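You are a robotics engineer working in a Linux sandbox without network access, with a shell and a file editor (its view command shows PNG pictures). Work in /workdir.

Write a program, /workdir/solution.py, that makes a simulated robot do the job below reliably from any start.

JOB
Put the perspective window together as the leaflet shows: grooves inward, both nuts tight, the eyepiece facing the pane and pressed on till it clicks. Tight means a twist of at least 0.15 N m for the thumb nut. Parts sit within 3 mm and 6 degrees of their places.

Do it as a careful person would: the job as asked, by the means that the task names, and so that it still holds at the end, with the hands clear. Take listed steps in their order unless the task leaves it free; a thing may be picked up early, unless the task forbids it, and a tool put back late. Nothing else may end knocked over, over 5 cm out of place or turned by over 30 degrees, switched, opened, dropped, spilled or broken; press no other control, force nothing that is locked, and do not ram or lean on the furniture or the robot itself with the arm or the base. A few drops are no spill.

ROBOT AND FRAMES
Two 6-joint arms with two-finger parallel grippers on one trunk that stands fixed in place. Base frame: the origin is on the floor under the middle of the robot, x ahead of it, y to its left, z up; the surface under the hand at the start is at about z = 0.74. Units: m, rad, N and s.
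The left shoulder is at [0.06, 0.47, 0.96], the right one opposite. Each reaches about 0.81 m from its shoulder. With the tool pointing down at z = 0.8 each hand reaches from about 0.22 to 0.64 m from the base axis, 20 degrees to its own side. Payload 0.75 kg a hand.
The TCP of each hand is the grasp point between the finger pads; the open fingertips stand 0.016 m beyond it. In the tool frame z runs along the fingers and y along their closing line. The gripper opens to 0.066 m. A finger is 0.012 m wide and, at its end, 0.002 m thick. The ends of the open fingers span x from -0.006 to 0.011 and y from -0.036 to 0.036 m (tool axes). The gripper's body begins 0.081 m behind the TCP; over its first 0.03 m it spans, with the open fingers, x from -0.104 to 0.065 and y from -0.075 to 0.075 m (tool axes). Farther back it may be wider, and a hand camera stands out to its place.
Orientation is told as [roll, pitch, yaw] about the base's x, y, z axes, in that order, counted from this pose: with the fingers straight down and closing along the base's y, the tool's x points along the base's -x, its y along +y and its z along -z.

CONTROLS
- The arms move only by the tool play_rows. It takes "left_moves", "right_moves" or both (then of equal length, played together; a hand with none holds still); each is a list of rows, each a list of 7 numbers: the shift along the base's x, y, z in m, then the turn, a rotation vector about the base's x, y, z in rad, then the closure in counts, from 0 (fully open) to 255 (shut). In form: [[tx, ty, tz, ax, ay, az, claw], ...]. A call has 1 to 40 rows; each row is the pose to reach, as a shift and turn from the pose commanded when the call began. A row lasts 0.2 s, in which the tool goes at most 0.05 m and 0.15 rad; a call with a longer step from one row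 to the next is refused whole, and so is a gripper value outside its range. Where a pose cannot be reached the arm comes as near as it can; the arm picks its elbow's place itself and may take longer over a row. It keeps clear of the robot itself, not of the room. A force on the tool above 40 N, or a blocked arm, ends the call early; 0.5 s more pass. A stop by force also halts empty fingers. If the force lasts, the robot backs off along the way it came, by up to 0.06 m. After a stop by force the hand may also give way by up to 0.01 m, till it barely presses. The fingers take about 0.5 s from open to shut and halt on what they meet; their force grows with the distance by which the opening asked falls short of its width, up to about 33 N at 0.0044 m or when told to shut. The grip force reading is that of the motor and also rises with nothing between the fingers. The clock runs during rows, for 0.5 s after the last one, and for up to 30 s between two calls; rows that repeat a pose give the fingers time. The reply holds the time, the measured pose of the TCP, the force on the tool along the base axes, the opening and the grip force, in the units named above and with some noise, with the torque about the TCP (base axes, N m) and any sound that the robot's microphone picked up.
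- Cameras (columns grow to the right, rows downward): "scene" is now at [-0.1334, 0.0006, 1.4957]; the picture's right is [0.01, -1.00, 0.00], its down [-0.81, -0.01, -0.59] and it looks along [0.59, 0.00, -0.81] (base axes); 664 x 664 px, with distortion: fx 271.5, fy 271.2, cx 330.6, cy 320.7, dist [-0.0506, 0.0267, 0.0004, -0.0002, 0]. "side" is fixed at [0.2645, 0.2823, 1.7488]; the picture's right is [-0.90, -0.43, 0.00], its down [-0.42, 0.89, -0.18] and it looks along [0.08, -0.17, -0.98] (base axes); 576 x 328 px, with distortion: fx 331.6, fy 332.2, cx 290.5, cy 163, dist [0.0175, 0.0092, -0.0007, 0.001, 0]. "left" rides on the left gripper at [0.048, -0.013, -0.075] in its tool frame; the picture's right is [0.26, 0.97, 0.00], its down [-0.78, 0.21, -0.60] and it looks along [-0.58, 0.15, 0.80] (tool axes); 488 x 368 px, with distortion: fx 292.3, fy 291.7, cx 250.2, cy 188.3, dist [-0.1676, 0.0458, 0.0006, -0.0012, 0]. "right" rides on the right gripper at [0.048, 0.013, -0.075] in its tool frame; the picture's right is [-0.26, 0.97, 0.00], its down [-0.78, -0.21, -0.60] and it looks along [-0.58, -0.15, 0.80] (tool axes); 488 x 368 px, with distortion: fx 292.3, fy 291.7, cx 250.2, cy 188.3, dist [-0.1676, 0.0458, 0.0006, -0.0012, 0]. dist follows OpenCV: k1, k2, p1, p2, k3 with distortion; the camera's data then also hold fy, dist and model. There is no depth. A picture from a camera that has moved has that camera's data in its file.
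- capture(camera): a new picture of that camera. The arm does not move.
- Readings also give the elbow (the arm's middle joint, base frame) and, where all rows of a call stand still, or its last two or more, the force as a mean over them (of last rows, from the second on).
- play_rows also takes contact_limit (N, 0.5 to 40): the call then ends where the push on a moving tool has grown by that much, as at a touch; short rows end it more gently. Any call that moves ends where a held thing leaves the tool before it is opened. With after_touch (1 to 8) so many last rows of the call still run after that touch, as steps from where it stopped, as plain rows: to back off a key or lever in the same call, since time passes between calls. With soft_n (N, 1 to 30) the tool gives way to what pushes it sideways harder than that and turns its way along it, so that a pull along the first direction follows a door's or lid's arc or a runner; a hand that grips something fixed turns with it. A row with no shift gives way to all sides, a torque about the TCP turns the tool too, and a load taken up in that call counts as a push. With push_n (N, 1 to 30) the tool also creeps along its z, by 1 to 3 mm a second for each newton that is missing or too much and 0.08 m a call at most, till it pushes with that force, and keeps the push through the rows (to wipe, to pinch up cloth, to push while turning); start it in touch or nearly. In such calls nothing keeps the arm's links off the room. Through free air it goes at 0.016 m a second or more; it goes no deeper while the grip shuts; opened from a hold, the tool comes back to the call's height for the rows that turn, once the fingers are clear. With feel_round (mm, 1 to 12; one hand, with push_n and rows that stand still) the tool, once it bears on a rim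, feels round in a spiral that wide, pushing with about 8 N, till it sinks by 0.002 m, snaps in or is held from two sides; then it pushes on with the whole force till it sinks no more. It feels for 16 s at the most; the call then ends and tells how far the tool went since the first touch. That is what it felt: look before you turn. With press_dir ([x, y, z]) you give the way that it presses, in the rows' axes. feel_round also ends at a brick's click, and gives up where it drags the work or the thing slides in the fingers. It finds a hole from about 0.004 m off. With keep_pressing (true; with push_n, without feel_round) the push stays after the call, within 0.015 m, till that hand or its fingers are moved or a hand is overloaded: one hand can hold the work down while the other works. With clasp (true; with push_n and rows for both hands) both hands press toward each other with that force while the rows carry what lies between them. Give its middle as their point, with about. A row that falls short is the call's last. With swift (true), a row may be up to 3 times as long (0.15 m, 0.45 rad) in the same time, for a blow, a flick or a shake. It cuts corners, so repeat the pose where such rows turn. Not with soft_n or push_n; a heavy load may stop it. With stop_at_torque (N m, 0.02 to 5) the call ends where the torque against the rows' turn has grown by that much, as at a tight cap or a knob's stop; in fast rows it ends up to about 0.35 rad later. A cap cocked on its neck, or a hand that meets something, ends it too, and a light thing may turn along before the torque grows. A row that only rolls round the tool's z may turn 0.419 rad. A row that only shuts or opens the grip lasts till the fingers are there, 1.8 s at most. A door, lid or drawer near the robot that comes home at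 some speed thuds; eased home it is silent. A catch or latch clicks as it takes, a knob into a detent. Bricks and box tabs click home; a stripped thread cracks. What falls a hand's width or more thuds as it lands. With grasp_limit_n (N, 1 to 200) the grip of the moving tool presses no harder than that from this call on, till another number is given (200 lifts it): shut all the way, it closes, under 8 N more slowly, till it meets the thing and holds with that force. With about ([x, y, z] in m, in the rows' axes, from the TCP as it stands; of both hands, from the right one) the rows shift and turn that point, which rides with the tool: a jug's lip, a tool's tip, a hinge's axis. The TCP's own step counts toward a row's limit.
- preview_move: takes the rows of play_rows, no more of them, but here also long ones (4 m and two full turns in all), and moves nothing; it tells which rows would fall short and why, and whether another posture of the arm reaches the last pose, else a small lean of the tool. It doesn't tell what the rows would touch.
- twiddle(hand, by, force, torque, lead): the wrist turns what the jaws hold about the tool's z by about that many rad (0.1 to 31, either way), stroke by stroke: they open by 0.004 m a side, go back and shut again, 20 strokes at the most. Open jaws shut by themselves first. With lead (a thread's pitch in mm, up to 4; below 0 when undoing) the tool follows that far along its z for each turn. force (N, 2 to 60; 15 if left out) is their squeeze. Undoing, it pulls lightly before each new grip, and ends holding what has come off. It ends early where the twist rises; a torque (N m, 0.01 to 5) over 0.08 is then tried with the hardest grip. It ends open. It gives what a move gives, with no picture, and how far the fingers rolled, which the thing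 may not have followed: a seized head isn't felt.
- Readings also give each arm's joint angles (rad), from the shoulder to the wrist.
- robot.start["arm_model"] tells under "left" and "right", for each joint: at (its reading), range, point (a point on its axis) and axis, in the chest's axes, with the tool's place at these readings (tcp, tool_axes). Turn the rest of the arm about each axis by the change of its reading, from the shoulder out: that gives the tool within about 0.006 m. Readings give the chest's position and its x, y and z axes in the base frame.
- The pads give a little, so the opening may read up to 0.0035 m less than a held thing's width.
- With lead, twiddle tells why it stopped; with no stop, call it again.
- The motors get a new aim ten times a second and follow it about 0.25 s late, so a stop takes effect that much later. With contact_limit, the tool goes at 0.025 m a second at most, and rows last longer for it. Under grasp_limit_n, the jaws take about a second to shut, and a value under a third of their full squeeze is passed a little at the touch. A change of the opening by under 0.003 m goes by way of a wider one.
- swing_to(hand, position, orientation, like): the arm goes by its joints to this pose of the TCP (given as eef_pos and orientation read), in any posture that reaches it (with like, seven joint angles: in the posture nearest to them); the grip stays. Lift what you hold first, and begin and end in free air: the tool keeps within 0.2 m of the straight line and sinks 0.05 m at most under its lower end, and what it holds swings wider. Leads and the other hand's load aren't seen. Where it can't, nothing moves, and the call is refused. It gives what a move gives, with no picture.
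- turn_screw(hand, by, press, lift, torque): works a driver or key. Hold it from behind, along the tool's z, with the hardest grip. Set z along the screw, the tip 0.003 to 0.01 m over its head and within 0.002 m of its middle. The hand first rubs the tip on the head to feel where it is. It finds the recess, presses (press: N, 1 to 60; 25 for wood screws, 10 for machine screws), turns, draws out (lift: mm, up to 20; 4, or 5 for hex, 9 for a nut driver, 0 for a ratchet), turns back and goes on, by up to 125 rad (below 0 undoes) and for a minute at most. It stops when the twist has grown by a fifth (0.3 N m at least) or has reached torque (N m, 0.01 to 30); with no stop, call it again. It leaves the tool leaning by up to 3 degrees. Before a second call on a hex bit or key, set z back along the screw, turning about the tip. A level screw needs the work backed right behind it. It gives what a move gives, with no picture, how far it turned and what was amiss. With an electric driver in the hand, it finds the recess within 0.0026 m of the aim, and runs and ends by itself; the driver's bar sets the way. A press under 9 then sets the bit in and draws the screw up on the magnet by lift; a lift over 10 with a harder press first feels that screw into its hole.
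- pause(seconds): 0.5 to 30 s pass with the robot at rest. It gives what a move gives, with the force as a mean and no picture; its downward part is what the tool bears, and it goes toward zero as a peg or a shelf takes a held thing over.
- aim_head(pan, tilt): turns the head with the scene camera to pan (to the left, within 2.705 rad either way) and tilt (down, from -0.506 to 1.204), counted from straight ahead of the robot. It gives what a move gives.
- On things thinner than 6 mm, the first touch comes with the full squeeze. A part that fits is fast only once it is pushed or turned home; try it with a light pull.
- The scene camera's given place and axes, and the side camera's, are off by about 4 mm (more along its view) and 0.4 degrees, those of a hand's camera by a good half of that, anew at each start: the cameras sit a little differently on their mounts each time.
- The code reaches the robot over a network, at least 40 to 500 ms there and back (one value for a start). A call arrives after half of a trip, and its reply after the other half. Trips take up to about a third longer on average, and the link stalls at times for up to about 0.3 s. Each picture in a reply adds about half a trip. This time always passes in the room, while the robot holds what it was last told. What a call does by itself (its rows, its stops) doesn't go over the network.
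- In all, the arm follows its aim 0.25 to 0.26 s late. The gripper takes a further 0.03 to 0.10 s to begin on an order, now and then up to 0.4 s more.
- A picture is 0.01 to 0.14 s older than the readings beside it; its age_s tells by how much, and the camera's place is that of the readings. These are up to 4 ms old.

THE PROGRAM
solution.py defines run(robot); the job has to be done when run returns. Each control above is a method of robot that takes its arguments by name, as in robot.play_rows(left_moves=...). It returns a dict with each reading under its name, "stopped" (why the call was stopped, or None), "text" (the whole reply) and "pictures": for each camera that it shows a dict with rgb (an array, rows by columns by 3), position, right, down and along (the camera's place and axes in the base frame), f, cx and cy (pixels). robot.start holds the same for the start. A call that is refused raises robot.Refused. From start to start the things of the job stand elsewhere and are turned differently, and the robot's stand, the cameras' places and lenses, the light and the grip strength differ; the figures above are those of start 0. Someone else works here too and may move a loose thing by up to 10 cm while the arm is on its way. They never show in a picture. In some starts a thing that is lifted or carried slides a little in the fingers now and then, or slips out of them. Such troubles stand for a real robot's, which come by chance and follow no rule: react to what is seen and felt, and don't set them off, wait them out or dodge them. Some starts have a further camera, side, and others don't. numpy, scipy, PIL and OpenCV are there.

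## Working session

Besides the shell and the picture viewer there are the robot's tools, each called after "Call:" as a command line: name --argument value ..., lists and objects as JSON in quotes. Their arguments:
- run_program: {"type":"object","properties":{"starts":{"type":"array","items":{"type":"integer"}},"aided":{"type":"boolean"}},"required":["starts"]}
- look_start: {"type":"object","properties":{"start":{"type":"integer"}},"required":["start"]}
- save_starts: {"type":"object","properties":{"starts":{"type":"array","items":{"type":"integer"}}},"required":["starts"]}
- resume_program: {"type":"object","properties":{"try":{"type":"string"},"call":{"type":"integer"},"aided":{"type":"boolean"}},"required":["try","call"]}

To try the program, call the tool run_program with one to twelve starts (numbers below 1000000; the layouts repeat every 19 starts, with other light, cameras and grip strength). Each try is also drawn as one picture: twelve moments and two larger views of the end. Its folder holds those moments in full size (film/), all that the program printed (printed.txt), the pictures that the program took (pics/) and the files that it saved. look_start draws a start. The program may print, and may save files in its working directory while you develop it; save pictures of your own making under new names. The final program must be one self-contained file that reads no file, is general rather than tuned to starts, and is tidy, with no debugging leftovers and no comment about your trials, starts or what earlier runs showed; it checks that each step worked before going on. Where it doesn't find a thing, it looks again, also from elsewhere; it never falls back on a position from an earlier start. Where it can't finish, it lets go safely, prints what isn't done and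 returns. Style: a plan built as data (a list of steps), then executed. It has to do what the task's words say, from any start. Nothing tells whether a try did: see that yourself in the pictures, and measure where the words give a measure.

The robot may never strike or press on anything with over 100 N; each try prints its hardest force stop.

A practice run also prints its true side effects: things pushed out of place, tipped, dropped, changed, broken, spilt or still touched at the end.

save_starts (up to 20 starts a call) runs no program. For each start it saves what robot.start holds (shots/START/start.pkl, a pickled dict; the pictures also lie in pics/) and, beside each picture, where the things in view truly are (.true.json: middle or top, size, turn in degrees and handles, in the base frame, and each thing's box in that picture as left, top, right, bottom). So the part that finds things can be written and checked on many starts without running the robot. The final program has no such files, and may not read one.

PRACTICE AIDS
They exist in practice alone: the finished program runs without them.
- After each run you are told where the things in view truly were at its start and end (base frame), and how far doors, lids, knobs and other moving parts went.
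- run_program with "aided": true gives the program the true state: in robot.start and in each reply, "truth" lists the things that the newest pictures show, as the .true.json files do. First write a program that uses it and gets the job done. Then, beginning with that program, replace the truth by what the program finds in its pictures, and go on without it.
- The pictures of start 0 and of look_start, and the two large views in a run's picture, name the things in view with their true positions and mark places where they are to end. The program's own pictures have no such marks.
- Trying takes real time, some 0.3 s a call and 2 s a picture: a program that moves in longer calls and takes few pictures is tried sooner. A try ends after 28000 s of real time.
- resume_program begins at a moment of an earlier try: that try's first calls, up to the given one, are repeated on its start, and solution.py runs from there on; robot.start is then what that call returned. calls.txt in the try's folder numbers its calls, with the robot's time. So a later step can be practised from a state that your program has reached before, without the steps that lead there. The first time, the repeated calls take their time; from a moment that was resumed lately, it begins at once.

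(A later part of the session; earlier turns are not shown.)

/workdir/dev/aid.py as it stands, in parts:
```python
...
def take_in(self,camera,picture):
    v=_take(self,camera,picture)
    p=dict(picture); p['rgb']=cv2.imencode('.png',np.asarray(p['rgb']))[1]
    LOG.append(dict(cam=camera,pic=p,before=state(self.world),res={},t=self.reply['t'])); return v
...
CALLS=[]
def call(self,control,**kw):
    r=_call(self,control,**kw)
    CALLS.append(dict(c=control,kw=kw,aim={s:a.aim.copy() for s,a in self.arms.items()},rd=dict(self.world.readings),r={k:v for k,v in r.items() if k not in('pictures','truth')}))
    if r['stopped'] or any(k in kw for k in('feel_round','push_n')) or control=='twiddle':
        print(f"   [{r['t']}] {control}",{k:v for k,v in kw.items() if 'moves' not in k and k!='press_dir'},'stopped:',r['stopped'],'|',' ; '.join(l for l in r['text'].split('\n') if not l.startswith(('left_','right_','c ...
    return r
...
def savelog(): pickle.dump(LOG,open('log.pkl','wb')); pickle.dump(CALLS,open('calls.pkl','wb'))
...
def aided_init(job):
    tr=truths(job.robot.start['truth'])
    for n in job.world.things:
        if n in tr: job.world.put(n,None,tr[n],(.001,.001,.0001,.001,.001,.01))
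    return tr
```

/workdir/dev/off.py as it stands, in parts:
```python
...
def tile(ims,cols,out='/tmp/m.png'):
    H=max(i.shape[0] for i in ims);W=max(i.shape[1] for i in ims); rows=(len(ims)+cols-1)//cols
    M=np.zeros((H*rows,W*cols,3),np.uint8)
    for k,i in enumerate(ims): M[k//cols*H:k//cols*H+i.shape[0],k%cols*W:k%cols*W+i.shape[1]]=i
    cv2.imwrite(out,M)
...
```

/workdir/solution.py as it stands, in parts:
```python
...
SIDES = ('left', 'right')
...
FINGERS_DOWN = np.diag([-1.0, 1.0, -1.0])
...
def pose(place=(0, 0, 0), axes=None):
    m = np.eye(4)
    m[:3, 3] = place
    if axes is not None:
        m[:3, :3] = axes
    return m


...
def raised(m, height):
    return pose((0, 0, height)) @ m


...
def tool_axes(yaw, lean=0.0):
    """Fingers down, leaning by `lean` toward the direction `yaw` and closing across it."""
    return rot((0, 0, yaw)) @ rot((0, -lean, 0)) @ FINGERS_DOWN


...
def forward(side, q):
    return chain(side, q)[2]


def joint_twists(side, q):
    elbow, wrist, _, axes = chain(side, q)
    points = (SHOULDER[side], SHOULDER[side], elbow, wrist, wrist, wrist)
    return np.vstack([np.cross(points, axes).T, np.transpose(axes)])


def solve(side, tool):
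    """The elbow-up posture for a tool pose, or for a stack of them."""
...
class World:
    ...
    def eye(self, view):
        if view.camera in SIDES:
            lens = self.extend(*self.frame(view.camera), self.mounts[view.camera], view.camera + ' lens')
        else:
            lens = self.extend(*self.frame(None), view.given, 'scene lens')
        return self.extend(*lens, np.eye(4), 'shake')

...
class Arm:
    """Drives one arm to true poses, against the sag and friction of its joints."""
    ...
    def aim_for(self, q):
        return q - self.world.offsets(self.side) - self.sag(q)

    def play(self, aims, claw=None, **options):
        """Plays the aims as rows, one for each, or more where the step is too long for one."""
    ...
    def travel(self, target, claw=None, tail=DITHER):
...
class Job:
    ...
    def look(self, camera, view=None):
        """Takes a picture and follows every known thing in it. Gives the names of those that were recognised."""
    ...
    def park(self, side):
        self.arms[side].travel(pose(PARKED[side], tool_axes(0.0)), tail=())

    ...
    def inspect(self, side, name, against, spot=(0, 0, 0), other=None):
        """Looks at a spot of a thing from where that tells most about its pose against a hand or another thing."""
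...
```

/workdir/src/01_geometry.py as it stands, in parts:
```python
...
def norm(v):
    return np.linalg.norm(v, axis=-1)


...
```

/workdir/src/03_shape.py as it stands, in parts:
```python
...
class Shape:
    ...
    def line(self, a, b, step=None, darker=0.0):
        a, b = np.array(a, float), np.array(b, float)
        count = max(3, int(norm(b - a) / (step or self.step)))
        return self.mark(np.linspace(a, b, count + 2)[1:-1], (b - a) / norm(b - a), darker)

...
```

Call:
run_program --starts '[6]' --aided true

```text
start 6: the program ran to its end; ended at 200 s after 71 calls; force stops 0; side effects: none; picture: runs/015_start6/film.png
truly, at the start (base frame, m): window base middle [0.4, -0.013, 0.751], turned 96.0 degrees; grooved upright middle [0.426, 0.348, 0.825], turned -173.0 degrees; grooved upright middle [0.432, 0.293, 0.825], turned -173.0 degrees; grid pane middle [0.447, -0.311, 0.805], turned -101.0 degrees; top rail middle [0.304, -0.343, 0.759], turned -113.0 degrees; sight post middle [0.627, 0.153, 0.769], turned -174.0 degrees; thumb nut middle [0.495, 0.161, 0.747], turned 35.0 degrees; thumb nut middle [0.27, 0.072, 0.747], turned 73.0 degrees; eyepiece middle [0.549, -0.05, 0.76], turned 53.0 degrees; pane holder middle [0.447, -0.311, 0.753], turned -101.0 degrees; upright holder middle [0.432, 0.293, 0.751], turned -83.0 degrees; rail rest middle [0.304, -0.343, 0.747], turned -113.0 degrees; leaflet middle [0.732, -0.103, 0.873], turned -99.0 degrees
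truly, at the end (base frame, m): window base middle [0.4, -0.013, 0.751], turned 96.0 degrees; grooved upright middle [0.344, 0.071, 0.839], turned -84.0 degrees; grooved upright middle [0.352, -0.017, 0.772], turned 4.0 degrees; grid pane middle [0.447, -0.311, 0.805], turned -101.0 degrees; top rail middle [0.304, -0.343, 0.759], turned -113.0 degrees; sight post middle [0.627, 0.153, 0.769], turned -174.0 degrees; thumb nut middle [0.495, 0.161, 0.747], turned 35.0 degrees; thumb nut middle [0.27, 0.072, 0.747], turned 73.0 degrees; eyepiece middle [0.549, -0.05, 0.76], turned 53.0 degrees; rail rest middle [0.304, -0.343, 0.747], turned -113.0 degrees; upright holder middle [0.432, 0.293, 0.751], turned -83.0 degrees; pane holder middle [0.447, -0.311, 0.753], turned -101.0 degrees; leaflet middle [0.732, -0.103, 0.873], turned -99.0 degrees
0.2 -1.3 28.7  0.7  4.1  0.2] [0.2 0.2 0.2 1.3 2.  3.3]
miss 2.611536476927576
base:0.94/1 upright 1:0.69/1 pane:0.73/1 [ 1.   1.1 15.2  2.1 -6.1  0.7] [0.2 0.1 0.2 1.2 1.9 2.8]
base:0.74/2 pane holder:0.93/2 rail:0.90/0 upright 1:0.62/3 pane:0.77/1 eyepiece:0.74/0 [ 0.8  1.  15.2  2.2 -5.2  0.1] [0.2 0.1 0.2 1.1 1.6 2.7]
   [121.1] play_rows {'push_n': 8, 'feel_round': 4} stopped: None | the left tool went since the first touch: [-0.0001, -0.0024, -0.0017]
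[-13.7  -3.3  12.6 -22.2  60.4  12.7] [2.6, -3.1, 10.1]
base:0.91/0 pane holder:0.91/0 upright 1:0.63/16 [ -8.   -2.4  14.2 -14.4  10.4  10.6]
base:0.75/0 pane holder:0.92/0 rail:0.94/0 upright 1:0.63/14 pane:0.76/1 eyepiece:0.73/0 [ -6.6  -2.3  13.6 -10.  -10.4  12.3]
base:0.72/0 upright holder:0.96/0 pane holder:0.94/0 rail:0.91/0 pane:0.78/0 eyepiece:0.75/0 [ -6.3  -2.   14.  -10.5 -10.7  10.1] true [  86.    -0.8   14.     0.     0.  1902.4]
upright 2 left 0.04 [ 0.  0. -1.]
upright holder:0.92/5 upright 2:0.74/0 post:0.76/1
width 0.0188
base:0.86/0 upright holder:0.93/0 upright 2:0.55/2 eyepiece:0.71/0 [0.2 0.3 1.1 5.6 0.  1. ]
base:0.77/1 upright holder:0.94/0 upright 2:0.58/0 post:0.69/2 [ 1.4  2.2 29.9  4.5 -4.3  0.5] [0.1 0.2 0.3 1.7 1.2 4.2]
base:0.73/0 upright holder:0.93/0 pane holder:0.94/0 rail:0.91/0 upright 2:0.83/3 pane:0.77/0 post:0.64/1 eyepiece:0.75/0 nut 2:0.92/0 [ 1.4  2.3 29.9  4.2 -4.2  1.2] [0.1 0.1 0.2 1.6 1.2 4.1]
miss 7.354611078494104
base:0.73/1 upright holder:0.95/0 post:0.72/1 [ 2.7  1.7 23.2  4.3 -9.2  3.3] [0.2 0.2 0.2 1.6 1.2 4.1]
base:0.73/0 upright holder:0.93/0 pane holder:0.93/0 rail:0.88/0 pane:0.76/0 post:0.63/0 eyepiece:0.73/0 nut 2:0.90/0 [ 2.7  1.7 23.2  4.4 -9.2  3.3] [0.2 0.2 0.2 1.6 1.2 4.1]
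   [189.8] play_rows {'push_n': 8, 'feel_round': 4} stopped: stopped in row 3 (left hand): it sank and bears again, or is held from two sides; the commanded pose is now the measured one | the left tool went since the first touch: [-0.0038, 0.004, -0.008]
[-10.6  -4.2   7.9 -15.1  35.1   1.9] [-2.5, 4.5, 0.4]
base:0.82/0 upright 2:0.45/17 post:0.74/0 [-13.4  -3.3   8.5 -25.   53.7   4.3]
base:0.72/0 upright holder:0.97/0 pane holder:0.94/1 rail:0.89/0 upright 2:0.85/0 pane:0.76/0 post:0.65/0 eyepiece:0.73/0 nut 2:0.91/0 [-13.4  -3.2   8.6 -23.6  54.    3.9]
base:0.72/0 upright holder:0.96/0 pane holder:0.93/1 rail:0.92/0 upright 2:0.88/18 pane:0.76/0 post:0.67/0 eyepiece:0.75/0 nut 2:0.91/0 [-13.2  -0.7  14.6   0.2   6.6  12.7] true [-13.4   1.1  14.    0.    0.    0. ]
```

```bash
cd /workdir; head -c 1500 runs/015_start6/printed.txt; cat > dev/calls.py <<'E'
import pickle,sys
from solution import *
def load(run): return pickle.load(open(f'/workdir/runs/{run}/calls.pkl','rb'))
def sag(side,q):
    class A: pass
    a=A(); a.side=side; return Arm.sag(a,q)
if __name__=='__main__':
  C=load(sys.argv[1]); side=sys.argv[2]
  for i,c in enumerate(C):
    if side+'_moves' in c['kw'] and int(sys.argv[3])<=i<int(sys.argv[4]):
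        r=c['r']; q=c['rd'][side]; m=forward(side,q); J=joint_twists(side,q); F=np.array(r[side+'_force']); T=np.array(r[side+'_torque'])+np.cross(m[:3,3],F)
        print(i,r['t'],len(c['kw'][side+'_moves']),'pos',m[:3,3]*1000,'err',(q-c['aim'][side]-sag(side,q))*1000,'tau',J.T@np.r_[F,T],'F',F)
E
python dev/calls.py 015_start6 left 0 80
```

```text
left base:0.85/2 pane holder:0.85/2 rail:0.56/1 rail rest:0.69/1 eyepiece:0.68/1 nut 1:0.74/1
left base:0.97/2 pane holder:0.85/1 nut 1:0.88/4 nut 2:0.85/0
right base:0.84/7 upright holder:0.91/0 upright 1:0.52/3 upright 2:0.64/2 pane:0.63/5 eyepiece:0.71/1 nut 1:0.79/0 nut 2:0.84/0
right base:0.96/3 eyepiece:0.62/0 nut 1:0.77/4
upright 1 left 0.2 [-0.4  0.  -0.9]
base:0.85/0 upright holder:0.94/0 upright 1:0.63/2 upright 2:0.77/2 post:0.59/1 nut 1:0.94/0 nut 2:0.96/0
width 0.0192
upright holder:0.93/0 upright 1:0.73/1 upright 2:0.93/0 post:0.77/0 [ 0.4  0.2  1.   1.4 -2.   4.7]
base:0.94/2 upright 1:0.70/1 pane:0.64/0 [ 1.6 -0.9 28.7  1.3 -1.5  2.5] [0.4 0.2 0.3 1.5 3.2 3.5]
base:0.77/0 upright holder:0.92/2 pane holder:0.93/1 rail:0.92/0 upright 1:0.59/12 pane:0.77/3 eyepiece:0.74/0 nut 1:0.83/0 [ 0.2 -1.3 28.7  0.7  4.1  0.2] [0.2 0.2 0.2 1.3 2.  3.3]
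miss 2.611536476927576
base:0.94/1 upright 1:0.69/1 pane:0.73/1 [ 1.   1.1 15.2  2.1 -6.1  0.7] [0.2 0.1 0.2 1.2 1.9 2.8]
base:0.74/2 pane holder:0.93/2 rail:0.90/0 upright 1:0.62/3 pane:0.77/1 eyepiece:0.74/0 [ 0.8  1.  15.2  2.2 -5.2  0.1] [0.2 0.1 0.2 1.1 1.6 2.7]
   [121.1] play_rows {'push_n': 8, 'feel_round': 4} stopped: None | the left tool went since the first touch: [-0.0001, -0.0024, -0.0017]
[-13.7  -3.3  12.6 -22.2  60.4  12.7] [2.6, -3.1, 10.1]
base:0.91/0 pane holder:0.91/0 upright 1:0.63/16 [ -8.   -2.4  14.2 -14.4  10.4  10.6]
base:0.75/0 pane holder:0.92/0 rail:0.94/0 upright 1:0.63/14 pane:0.76/1 eyepiece:0.1 11.6 21 pos [439.3 118.3 841.9] err [ -4.8 -10.3  -7.3   7.9  -2.9  -6.8] tau [ 0.4 -1.9 -1.  -0.4  0.1 -0.1] F [0.4 0.6 4. ]
2 18.5 17 pos [370.   18.1 894.2] err [ -1.6  20.7   0.2  10.8   4.5 -36.6] tau [-0.8  0.9 -2.2 -0.1 -1.6 -0.2] F [ 4.3 -9.6 -2.7]
3 25.5 28 pos [ 303.   419.4 1081.2] err [ -5.7  16.9 -22.6   6.3  18.6  11.9] tau [-0.2  0.4 -1.7 -0.1 -1.4  0.1] F [ 6.4 -1.8  1.4]
7 51.1 6 pos [ 332.6  314.6 1080.9] err [ 0.3 -4.8 -5.8  0.4 22.4  2.7] tau [ 0.1  0.8  2.9  0.1  1.3 -0.1] F [-6.2  3.7 -5.8]
8 56.2 17 pos [432.5 291.7 937.8] err [-0.3  8.  -7.2  2.   0.3  1. ] tau [-0.1 -0.  -1.2  0.2 -0.5  0.1] F [ 3.5 -1.8  0.3]
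9 59.0 7 pos [432.4 291.4 872.7] err [ -0.2 -14.1  -9.7  -9.1  10.9  14.9] tau [-0.4 -1.7 -1.6  0.2 -0.3  0.1] F [ 0.5 -1.3  4.3]
10 61.6 10 pos [429.9 293.9 858. ] err [-0.8 -3.   0.8  6.1  6.3 -7.2] tau [ 0.1  0.4  0.8 -0.1  0.2 -0. ] F [-1.4  1.1 -0.7]
11 64.3 10 pos [429.7 292.  855.3] err [-0.3  3.5  1.  -3.3 -5.2  2.1] tau [ 0.1  0.3 -0.4 -0.1 -0.2 -0.1] F [ 1.7 -1.1 -0.9]
12 67.0 10 pos [429.8 292.3 855.9] err [-0.6  2.8 -0.6 -3.2 -0.6  5.1] tau [-0.   1.   0.4 -0.2 -0.1 -0.1] F [ 0.7 -0.5 -2.7]
13 68.4 3 pos [430.3 291.9 856.2] err [ 0.1  0.7  0.6  1.  -5.1 -0.3] tau [-0.6 -0.3 -1.   0.1 -0.5  0. ] F [ 1.7 -2.6  0.2]
14 71.5 12 pos [431.  292.1 896.5] err [-0.3 13.   1.6  0.9  7.3 -6.2] tau [-0.4  2.5  1.8 -0.4  0.  -0. ] F [-0.1 -1.  -6.6]
15 79.1 25 pos [361.7 -91.1 883.7] err [ 2.8 -6.6  6.2 -1.9  3.2  2. ] tau [-0.5  0.9  1.6  0.1  1.2  0. ] F [-3.   4.2 -0.5]
17 87.6 10 pos [361.7 -92.8 872.4] err [ 2.1  3.3 -5.1 -4.1  0.3  5.1] tau [0.2 1.3 1.9 0.2 1.2 0. ] F [-2.8  5.9 -1.3]
18 90.3 10 pos [362.4 -93.  870.5] err [-0.   8.3 -9.6  7.3 -0.2 -1.3] tau [ 1.5 -1.4 -3.5  0.2 -2.5  0.1] F [  9.  -11.5   0.4]
19 93.0 10 pos [360.1 -92.1 869.7] err [-1.   7.1 -6.2  3.   6.8 -3.9] tau [ 0.7  1.4  0.1  0.3 -0.4  0.1] F [ 3.1 -3.1 -2.6]
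20 95.7 10 pos [360.  -92.1 869.4] err [-0.7  5.9 -2.4  0.8  2.8 -1. ] tau [0.5 1.5 0.7 0.2 0.  0. ] F [ 1.3 -0.8 -2.4]
21 98.4 10 pos [360.9 -92.7 869.8] err [-0.2  3.7  2.4 -0.1 -7.7  0.4] tau [ 1.   0.3 -2.9  0.2 -2.7  0.1] F [  9.4 -13.8  -2.6]
22 101.0 10 pos [359.5 -91.9 870.5] err [-1.2  2.1  1.5  0.4  1.8 -1.2] tau [-0.2  2.4  1.9  0.1  0.7  0. ] F [-1.6  2.3 -3.6]
23 121.1 3 pos [362.  -99.1 867.7] err [  -3.9  -13.5   58.2  -17.8 -111.3   13.9] tau [ 0.5 -6.9 -4.9 -0.4 -1.6  0. ] F [ 2.6 -3.1 10.1]
24 125.0 3 pos [361.6 -98.9 867.7] err [-0.4 -1.9  2.5 -0.2 -0.   2. ] tau [ 0.2  0.5  1.   0.   0.6 -0. ] F [-1.7  3.8 -0.4]
25 129.7 20 pos [355.3 -90.1 910.7] err [   0.1  -18.9  156.3  -24.1 -108.5   41.8] tau [-0.2  2.3  0.8  0.1 -0.3  0.1] F [ 1.1 -2.7 -4. ]
26 137.0 13 pos [420.6 341.5 967.3] err [ -6.1  -1.6 -34.6   0.4  18.2   4.9] tau [-0.2  0.2 -2.9  0.1 -2.4  0.1] F [10.5 -4.2 -0.8]
27 141.3 15 pos [424.  350.5 940.8] err [  4.5 -10.2   6.6  -1.6   1.7  -3. ] tau [-0.3  0.3 -0.6 -0.2 -0.5 -0. ] F [ 2.7 -1.8 -0.8]
28 144.3 7 pos [429.2 348.9 874.7] err [  4.5 -22.6  -3.9   0.4  -0.1  -2.2] tau [ 0.2 -1.4 -1.3  0.1 -0.2  0.1] F [1.5 0.2 3.5]
29 146.9 10 pos [426.2 349.5 860.4] err [ 4.2 -9.7  1.5 -0.9  0.2 -0.8] tau [ 0.4  0.  -0.3  0.2 -0.1  0. ] F [ 1.5  0.5 -0.1]
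30 149.6 10 pos [424.3 349.  855.8] err [-0.4  2.   1.9  3.2  2.  -0.7] tau [-0.1  0.5  0.2  0.1  0.   0.1] F [ 0.5 -0.2 -1. ]
31 152.3 10 pos [424.2 348.2 855.9] err [ 0.4  0.9  3.3 -3.5 -0.8  4. ] tau [-0.5  0.8  0.3 -0.2 -0.1  0. ] F [ 0.3 -1.4 -2.3]
32 155.0 10 pos [424.9 348.4 856.3] err [ 0.6 -0.2  3.3 -1.4 -3.4  4.9] tau [ 0.   0.9  0.2  0.1 -0.3  0.1] F [ 1.1 -0.2 -2.8]
33 156.4 3 pos [424.8 348.4 856.4] err [ 0.6  0.4  0.5 -1.7  0.8  3.5] tau [-0.1  0.1  0.3 -0.   0.1  0. ] F [-0.8  0.  -0.3]
34 159.5 12 pos [425.4 348.6 896.7] err [-0.4 11.1  5.1  2.8  0.4 -0.3] tau [ 0.4  2.3  1.6  0.2 -0.   0. ] F [ 0.   1.2 -6.2]
35 166.1 23 pos [346.7  57.2 885.3] err [ 0.1 -2.5 -8.6  4.7  5.2 -1.3] tau [ 0.  -0.4 -1.   0.1 -0.5  0. ] F [ 2.  -2.7  0.7]
36 171.6 10 pos [348.   55.5 884.5] err [  1.4 -16.  -14.4   1.4   5.7   0.3] tau [ 0.5 -5.8 -4.5  0.2 -0.9  0. ] F [ 3.6 -3.5 10.9]
37 174.3 10 pos [348.2  56.4 883.3] err [  2.  -14.3 -13.1   3.6   6.3  -1.8] tau [ 0.9 -7.  -2.3  0.5  1.2  0.1] F [-2.3  6.6 14.8]
38 176.9 10 pos [347.4  56.1 882.1] err [  2.  -16.   -5.9  -0.9  -2.6  -0.3] tau [ 0.8 -9.  -5.1  0.3  0.1 -0.1] F [ 1.   0.8 18.3]
39 179.6 10 pos [347.4  55.4 880.9] err [  2.   -9.5 -13.2  -3.1   2.7   1.4] tau [  0.5 -11.   -6.1   0.1   0.1  -0.1] F [ 0.2  1.1 22. ]
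40 182.3 10 pos [347.3  55.6 879.2] err [  1.   -7.8 -10.3  -0.2  -1.1   1.4] tau [  0.9 -12.6  -8.2   0.3  -0.7  -0. ] F [ 3.9 -2.5 24.8]
41 185.0 10 pos [346.2  56.3 878.5] err [ -0.2  -6.5 -10.1   0.2   4.2  -2.9] tau [  0.4 -12.1  -6.3   0.    0.3  -0.1] F [-1.   2.7 24.3]
42 189.8 3 pos [341.5  65.1 863.2] err [ 0.7 16.6 14.7  4.2 13.4 -1.1] tau [0.2 0.2 1.4 0.  0.9 0. ] F [-2.5  4.5  0.4]
43 193.6 3 pos [341.8  65.5 863.4] err [-0.7 -0.1 -1.7  3.8  2.4 -0.2] tau [-0.1  0.6  1.3 -0.1  0.8  0.1] F [-2.5  3.3 -0.5]
44 198.2 20 pos [341.1  65.7 930.6] err [ 0.  17.6  9.2 -2.1 -1.  -1.6] tau [ 0.   2.4  1.1  0.  -0.4 -0. ] F [ 0.6 -0.9 -5.2]
```

```bash
cd /workdir; cat > dev/x6.py <<'E'
def sync(job,s,aim):
    m=forward(s,aim); job.arms[s].aim=aim.copy()
    return job.call('swing_to',hand=s,position=m[:3,3].tolist(),orientation=Rotation.from_matrix(m[:3,:3]@FINGERS_DOWN).as_euler('xyz').tolist())
def run(robot):
  try:
    job=Job(robot); w=job.world; tr=aided_init(job); L,R=job.arms['left'],job.arms['right']
    job.park('right')
    g=pose((.36,0.03,.90),tool_axes(-1.0,0.1)); L.travel(g); a0=L.aim_for(solve('left',g)); t=job.reply['t']; r=sync(job,'left',a0); print(r['t']-t,r['text'])
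    for j,(st,n) in enumerate(((.001,10),(.002,13),(.002,9),(.002,6),(.002,6),(.002,6))):
        for k in list(range(1,n+1))+list(range(n-1,-n-1,-1))+list(range(-n+1,1)):
            L.play([a0+np.eye(6)[j]*st*k]*2)
  finally: savelog()
E
cat src/*.py dev/aid.py dev/x6.py > solution.py
```

```text
(no output)
```

Call:
run_program --starts '[6]' --aided true

```text
start 6: the program ran to its end; ended at 223 s after 203 calls; force stops 0; side effects: none; picture: runs/016_start6/film.png
truly, at the start (base frame, m): window base middle [0.4, -0.013, 0.751], turned 96.0 degrees; grooved upright middle [0.426, 0.348, 0.825], turned -173.0 degrees; grooved upright middle [0.432, 0.293, 0.825], turned -173.0 degrees; grid pane middle [0.447, -0.311, 0.805], turned -101.0 degrees; top rail middle [0.304, -0.343, 0.759], turned -113.0 degrees; sight post middle [0.627, 0.153, 0.769], turned -174.0 degrees; thumb nut middle [0.495, 0.161, 0.747], turned 35.0 degrees; thumb nut middle [0.27, 0.072, 0.747], turned 73.0 degrees; eyepiece middle [0.549, -0.05, 0.76], turned 53.0 degrees; pane holder middle [0.447, -0.311, 0.753], turned -101.0 degrees; upright holder middle [0.432, 0.293, 0.751], turned -83.0 degrees; rail rest middle [0.304, -0.343, 0.747], turned -113.0 degrees; leaflet middle [0.732, -0.103, 0.873], turned -99.0 degrees
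truly, at the end (base frame, m): window base middle [0.4, -0.013, 0.751], turned 96.0 degrees; grooved upright middle [0.426, 0.348, 0.825], turned -173.0 degrees; grooved upright middle [0.432, 0.293, 0.825], turned -173.0 degrees; grid pane middle [0.447, -0.311, 0.805], turned -101.0 degrees; top rail middle [0.304, -0.343, 0.759], turned -113.0 degrees; sight post middle [0.627, 0.153, 0.769], turned -174.0 degrees; thumb nut middle [0.495, 0.161, 0.747], turned 35.0 degrees; thumb nut middle [0.27, 0.072, 0.747], turned 73.0 degrees; eyepiece middle [0.549, -0.05, 0.76], turned 53.0 degrees; upright holder middle [0.432, 0.293, 0.751], turned -83.0 degrees; rail rest middle [0.304, -0.343, 0.747], turned -113.0 degrees; pane holder middle [0.447, -0.311, 0.753], turned -101.0 degrees; leaflet middle [0.732, -0.103, 0.873], turned -99.0 degrees
0.7999999999999998 t: 7.5
left_eef_pos: [0.3605, 0.0316, 0.8982]
left_orientation: [0.0, -0.094, -0.997]
left_force: [-4.1, 7.1, -2.3]
left_torque: [-0.08, -0.11, -0.02]
left_width: 0.066
left_gripper_force: 0.0
left_joint angles: [0.969, 0.616, 0.0, 1.201, 0.003, 1.232, -0.03]
left_elbow: [0.186, 0.2869, 1.17]
right_eef_pos: [0.3025, -0.4193, 1.0782]
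right_orientation: [-0.005, 0.005, 0.002]
right_force: [4.2, 1.4, 3.8]
right_torque: [0.07, 0.07, -0.01]
right_width: 0.066
right_gripper_force: 0.1
right_joint angles: [0.208, -0.361, 0.0, 1.878, -0.003, 1.632, 0.206]
right_elbow: [0.0109, -0.4799, 1.262]
chest position: [-0.0001, 0.0001, 0.96]
chest axes: [[1.0, 0.0, 0.0], [0.0, 1.0, 0.0], [0.0, 0.0, 1.0]]
head pan, tilt: [-0.056, 1.042]
```

```bash
cd /workdir; cat > dev/plot.py <<'E'
import cv2,numpy as np
def plot(series,w=420,h=260,title=''):
    im=np.full((h,w,3),255,np.uint8); xs=np.concatenate([s[0] for s in series]); ys=np.concatenate([s[1] for s in series])
    x0,x1,y0,y1=xs.min(),xs.max()+1e-9,ys.min(),ys.max()+1e-9
    P=lambda x,y:(int(35+(x-x0)/(x1-x0)*(w-45)),int(h-20-(y-y0)/(y1-y0)*(h-40)))
    cv2.line(im,P(x0,0),P(x1,0),(200,200,200)); cv2.line(im,P(0,y0),P(0,y1),(200,200,200))
    for (x,y),c in zip(series,[(200,0,0),(0,0,220),(0,150,0),(150,0,150),(0,130,200),(90,90,90)]*5):
        for i in range(len(x)):
            cv2.circle(im,P(x[i],y[i]),2,c,-1)
            if i: cv2.line(im,P(x[i-1],y[i-1]),P(x[i],y[i]),c)
    for t,p in ((f'{y1:.1f}',(0,24)),(f'{y0:.1f}',(0,h-20)),(f'{x0:.1f}',(35,h-4)),(f'{x1:.1f}',(w-40,h-4)),(title,(60,12))): cv2.putText(im,t,p,0,.4,(0,0,0))
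    return im
E
cat > dev/id1.py <<'E'
from dev.calls import *; from dev.plot import plot; from dev.off import tile
C=load('016_start6')[3:]; i=0; ims=[];ims2=[]
for j,n in enumerate((10,13,9,6,6,6)):
    cs=C[i:i+4*n]; i+=4*n
    cmd=np.array([c['aim']['left'][j] for c in cs]); q=np.array([c['rd']['left'][j] for c in cs]); a0=cmd[-1]
    tau=[]
    for c in cs:
        r=c['r']; qq=c['rd']['left']; m=forward('left',qq); J=joint_twists('left',qq); F=np.array(r['left_force']); T=np.array(r['left_torque'])
        tau.append(np.r_[(J.T@np.r_[F,np.cross(m[:3,3],F)])[:3],(J.T@np.r_[0,0,0,T])[3:]][j])
    ims.append(plot([((cmd-a0)*1e3,(q-a0)*1e3)],title=f'j{j+1} q vs cmd')); ims2.append(plot([((q-cmd)*1e3,np.array(tau))],title=f'j{j+1} tau vs err'))
    print(j,np.polyfit(q-cmd,tau,1))
tile(ims+ims2,3)
E
python dev/id1.py
```

```text
0 [41.4  0. ]
1 [64.3 -1. ]
2 [478.8  -4.1]
3 [ 6.1 -0. ]
4 [ 3. -0.]
5 [13.8  0. ]
```

View /tmp/m.png

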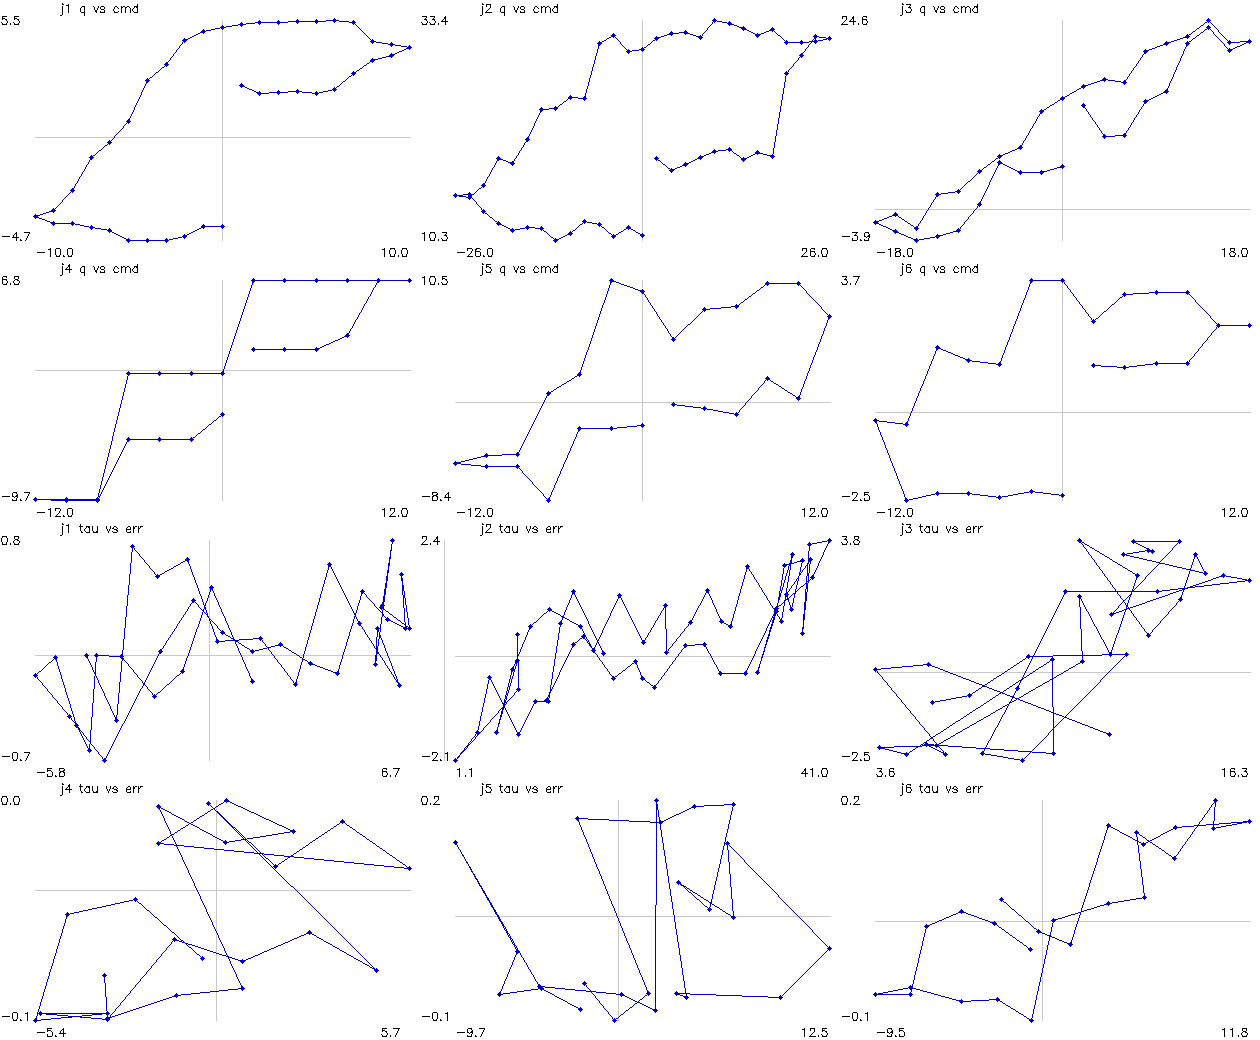

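```bash
cd /workdir; cat > dev/id2.py <<'E'
from dev.calls import *
C=load('016_start6')[3:]; i=0
np.set_printoptions(precision=0,suppress=True,linewidth=220)
for j,n in enumerate((10,13,9,6,6,6)):
    cs=C[i:i+4*n]; i+=4*n
    cmd=np.array([c['aim']['left'][j] for c in cs]); a0=cs[-1]['aim']['left']
    q=np.array([c['r']['left_joint angles'] for c in cs])[:,[0,1,3,4,5,6]]; sg=np.array([-1,1,1,-1,1,-1]); 
    if j==0: print(q[0],cs[0]['rd']['left']*1000)
    q=(q*sg-a0)*1000
    print('j',j+1); print('cmd',*[f'{v:3.0f}' for v in (cmd-a0[j])*1000]); print('q  ',*[f'{v:3.0f}' for v in q[:,j]])
    p=np.array([c['r']['left_eef_pos'] for c in cs]); m=forward('left',a0); J=joint_twists('left',a0)[:,j]; v=J[:3]+np.cross(J[3:],m[:3,3])
    if norm(v)>.01: print('pos',*[f'{x:3.0f}' for x in (p-p[0])@v/norm(v)*1e4])
    print('others range',np.ptp(q,axis=0))
E
python dev/id2.py
```

```text
[ 1.  1.  1.  0.  1. -0.] [-969.  614. 1204.   -3. 1230.   29.]
j 1
cmd   1   2   3   4   5   6   7   8   9  10   9   8   7   6   5   4   3   2   1   0  -1  -2  -3  -4  -5  -6  -7  -8  -9 -10  -9  -8  -7  -6  -5  -4  -3  -2  -1   0
q     2   2   2   2   2   2   2   4   4   4   4   4   4   4   4   4   4   4   4   4   4   4   2   2   1  -1  -1  -3  -5  -5  -5  -5  -5  -5  -5  -5  -5  -5  -5  -5
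pos   0  -2  -2  -1  -2  -1   3   6   7   9  10  10  11  21  21  21  21  21  20  19  18  16  10   7  -2  -7 -13 -21 -26 -27 -29 -29 -30 -30 -31 -31 -31 -30 -30 -30
others range [ 9.  3.  6.  5. 11.  1.]
j 2
cmd   2   4   6   8  10  12  14  16  18  20  22  24  26  24  22  20  18  16  14  12  10   8   6   4   2   0  -2  -4  -6  -8 -10 -12 -14 -16 -18 -20 -22 -24 -26 -24 -22 -20 -18 -16 -14 -12 -10  -8  -6  -4  -2   0
q    22  22  22  22  22  22  22  22  23  30  32  34  34  34  34  34  36  36  36  36  36  36  36  34  34  34  34  34  34  27  27  27  27  25  22  22  18  16  16  16  15  15  15  15  15  15  15  15  15  15  15  15
pos   0   3   2   1   0   0   4   6   8  48  62  70  71  73  74  75  75  75  74  75  73  68  66  66  68  66  63  56  53  23  21  17  14   5  -9 -12 -37 -42 -45 -49 -57 -57 -60 -59 -60 -62 -54 -51 -50 -47 -47 -47
others range [ 4. 21.  9.  5. 21.  1.]
j 3
cmd   2   4   6   8  10  12  14  16  18  16  14  12  10   8   6   4   2   0  -2  -4  -6  -8 -10 -12 -14 -16 -18 -16 -14 -12 -10  -8  -6  -4  -2   0
q     9   9   9  12  12  18  18  19  19  19  19  19  19  19  14  14  12   9   9   5   4   2  -2  -3  -7  -7  -7  -7  -9  -9  -5  -3   4   4   4   4
pos   0   3   4  19  22  39  54  48  51  54  56  61  56  55  43  39  38  27  25  11  10  -0  -9 -15 -28 -29 -31 -32 -34 -37 -36 -28   0   5   5   7
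others range [ 0.  3. 28.  5. 14.  1.]
j 4
cmd   2   4   6   8  10  12  10   8   6   4   2   0  -2  -4  -6  -8 -10 -12 -10  -8  -6  -4  -2   0
q     1   1   1   3   6   6   6   6   6   6   6   0   0   0   0  -9  -9  -9  -9  -9  -6  -6  -6  -4
pos   0  -0   0   4   8   9   9   9   8   9   9  -3  -3  -3  -3 -20 -20 -20 -20 -20 -15 -15 -15  -9
others range [ 2.  2.  2. 15.  4.  0.]
j 5
cmd   2   4   6   8  10  12  10   8   6   4   2   0  -2  -4  -6  -8 -10 -12 -10  -8  -6  -4  -2   0
q     2   2   2   2   2   9  10  10   7   9   9  10  10   2   2  -2  -2  -7  -7  -7  -9  -2  -2  -2
pos   0  -0   1   1   5  18  20  20  15  16  14  15  14  -8  -8 -13 -12 -24 -24 -24 -26 -10 -10 -10
others range [ 2.  0.  4.  7. 19.  0.]
j 6
cmd   2   4   6   8  10  12  10   8   6   4   2   0  -2  -4  -6  -8 -10 -12 -10  -8  -6  -4  -2   0
q     1   1   1   1   3   3   3   3   3   3   5   5   5   1   1   1   0   0  -2  -2  -2  -2  -2  -2
others range [ 2.  0.  4.  3. 10.  7.]
```

```bash
cd /workdir
cat > dev/x7.py <<'E'
def sync(job,s,aim):
    m=forward(s,aim); job.arms[s].aim=aim.copy()
    return job.call('swing_to',hand=s,position=m[:3,3].tolist(),orientation=Rotation.from_matrix(m[:3,:3]@FINGERS_DOWN).as_euler('xyz').tolist())
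def run(robot):
  try:
    job=Job(robot); w=job.world; tr=aided_init(job); L,R=job.arms['left'],job.arms['right']
    for s in SIDES: job.look(s,job.take_in(s,robot.start['pictures'][s]))
    job.park('right')
    for k in range(2): job.inspect('left','base','left')
    for yaw,lean in ((-1,0.0),(-1,.45),(0.5,.35)):
        g=pose((.40,0.03,.762),tool_axes(yaw,lean))@pose((0,0,-.016)); L.travel(raised(g,.02),255); sync(job,'left',L.aim_for(solve('left',raised(g,.02))))
        for d in [(0,0,z) for z in (.01,.005,0,-.005,-.01,-.015,-.02,-.025,-.02)]+[(x*.006,y*.006,-.02) for x,y in((1,0),(0,1),(-1,0),(0,-1),(0,0))]+[(0,0,z) for z in (-.015,-.01,-.005,0,.01,.02)]:
            L.play([L.aim_for(solve('left',pose(d)@g))]*5); CALLS[-1]['tag']=(yaw,lean,d,L.tool,g)
  finally: savelog()
E
cat src/*.py dev/aid.py dev/x7.py > solution.py
```

```text
(no output)
```

Call:
run_program --starts '[6]' --aided true

```text
start 6: the program ran to its end; ended at 136 s after 71 calls; force stops 0; side effects: none; picture: runs/017_start6/film.png
truly, at the start (base frame, m): window base middle [0.4, -0.013, 0.751], turned 96.0 degrees; grooved upright middle [0.426, 0.348, 0.825], turned -173.0 degrees; grooved upright middle [0.432, 0.293, 0.825], turned -173.0 degrees; grid pane middle [0.447, -0.311, 0.805], turned -101.0 degrees; top rail middle [0.304, -0.343, 0.759], turned -113.0 degrees; sight post middle [0.627, 0.153, 0.769], turned -174.0 degrees; thumb nut middle [0.495, 0.161, 0.747], turned 35.0 degrees; thumb nut middle [0.27, 0.072, 0.747], turned 73.0 degrees; eyepiece middle [0.549, -0.05, 0.76], turned 53.0 degrees; pane holder middle [0.447, -0.311, 0.753], turned -101.0 degrees; upright holder middle [0.432, 0.293, 0.751], turned -83.0 degrees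; rail rest middle [0.304, -0.343, 0.747], turned -113.0 degrees; leaflet middle [0.732, -0.103, 0.873], turned -99.0 degrees
truly, at the end (base frame, m): window base middle [0.403, -0.017, 0.751], turned 96.0 degrees; grooved upright middle [0.426, 0.348, 0.825], turned -173.0 degrees; grooved upright middle [0.432, 0.293, 0.825], turned -173.0 degrees; grid pane middle [0.447, -0.311, 0.805], turned -101.0 degrees; top rail middle [0.304, -0.343, 0.759], turned -113.0 degrees; sight post middle [0.627, 0.153, 0.769], turned -174.0 degrees; thumb nut middle [0.495, 0.161, 0.747], turned 35.0 degrees; thumb nut middle [0.27, 0.072, 0.747], turned 73.0 degrees; eyepiece middle [0.549, -0.05, 0.76], turned 53.0 degrees; upright holder middle [0.432, 0.293, 0.751], turned -83.0 degrees; rail rest middle [0.304, -0.343, 0.747], turned -113.0 degrees; pane holder middle [0.447, -0.311, 0.753], turned -101.0 degrees; leaflet middle [0.732, -0.103, 0.873], turned -99.0 degrees
```

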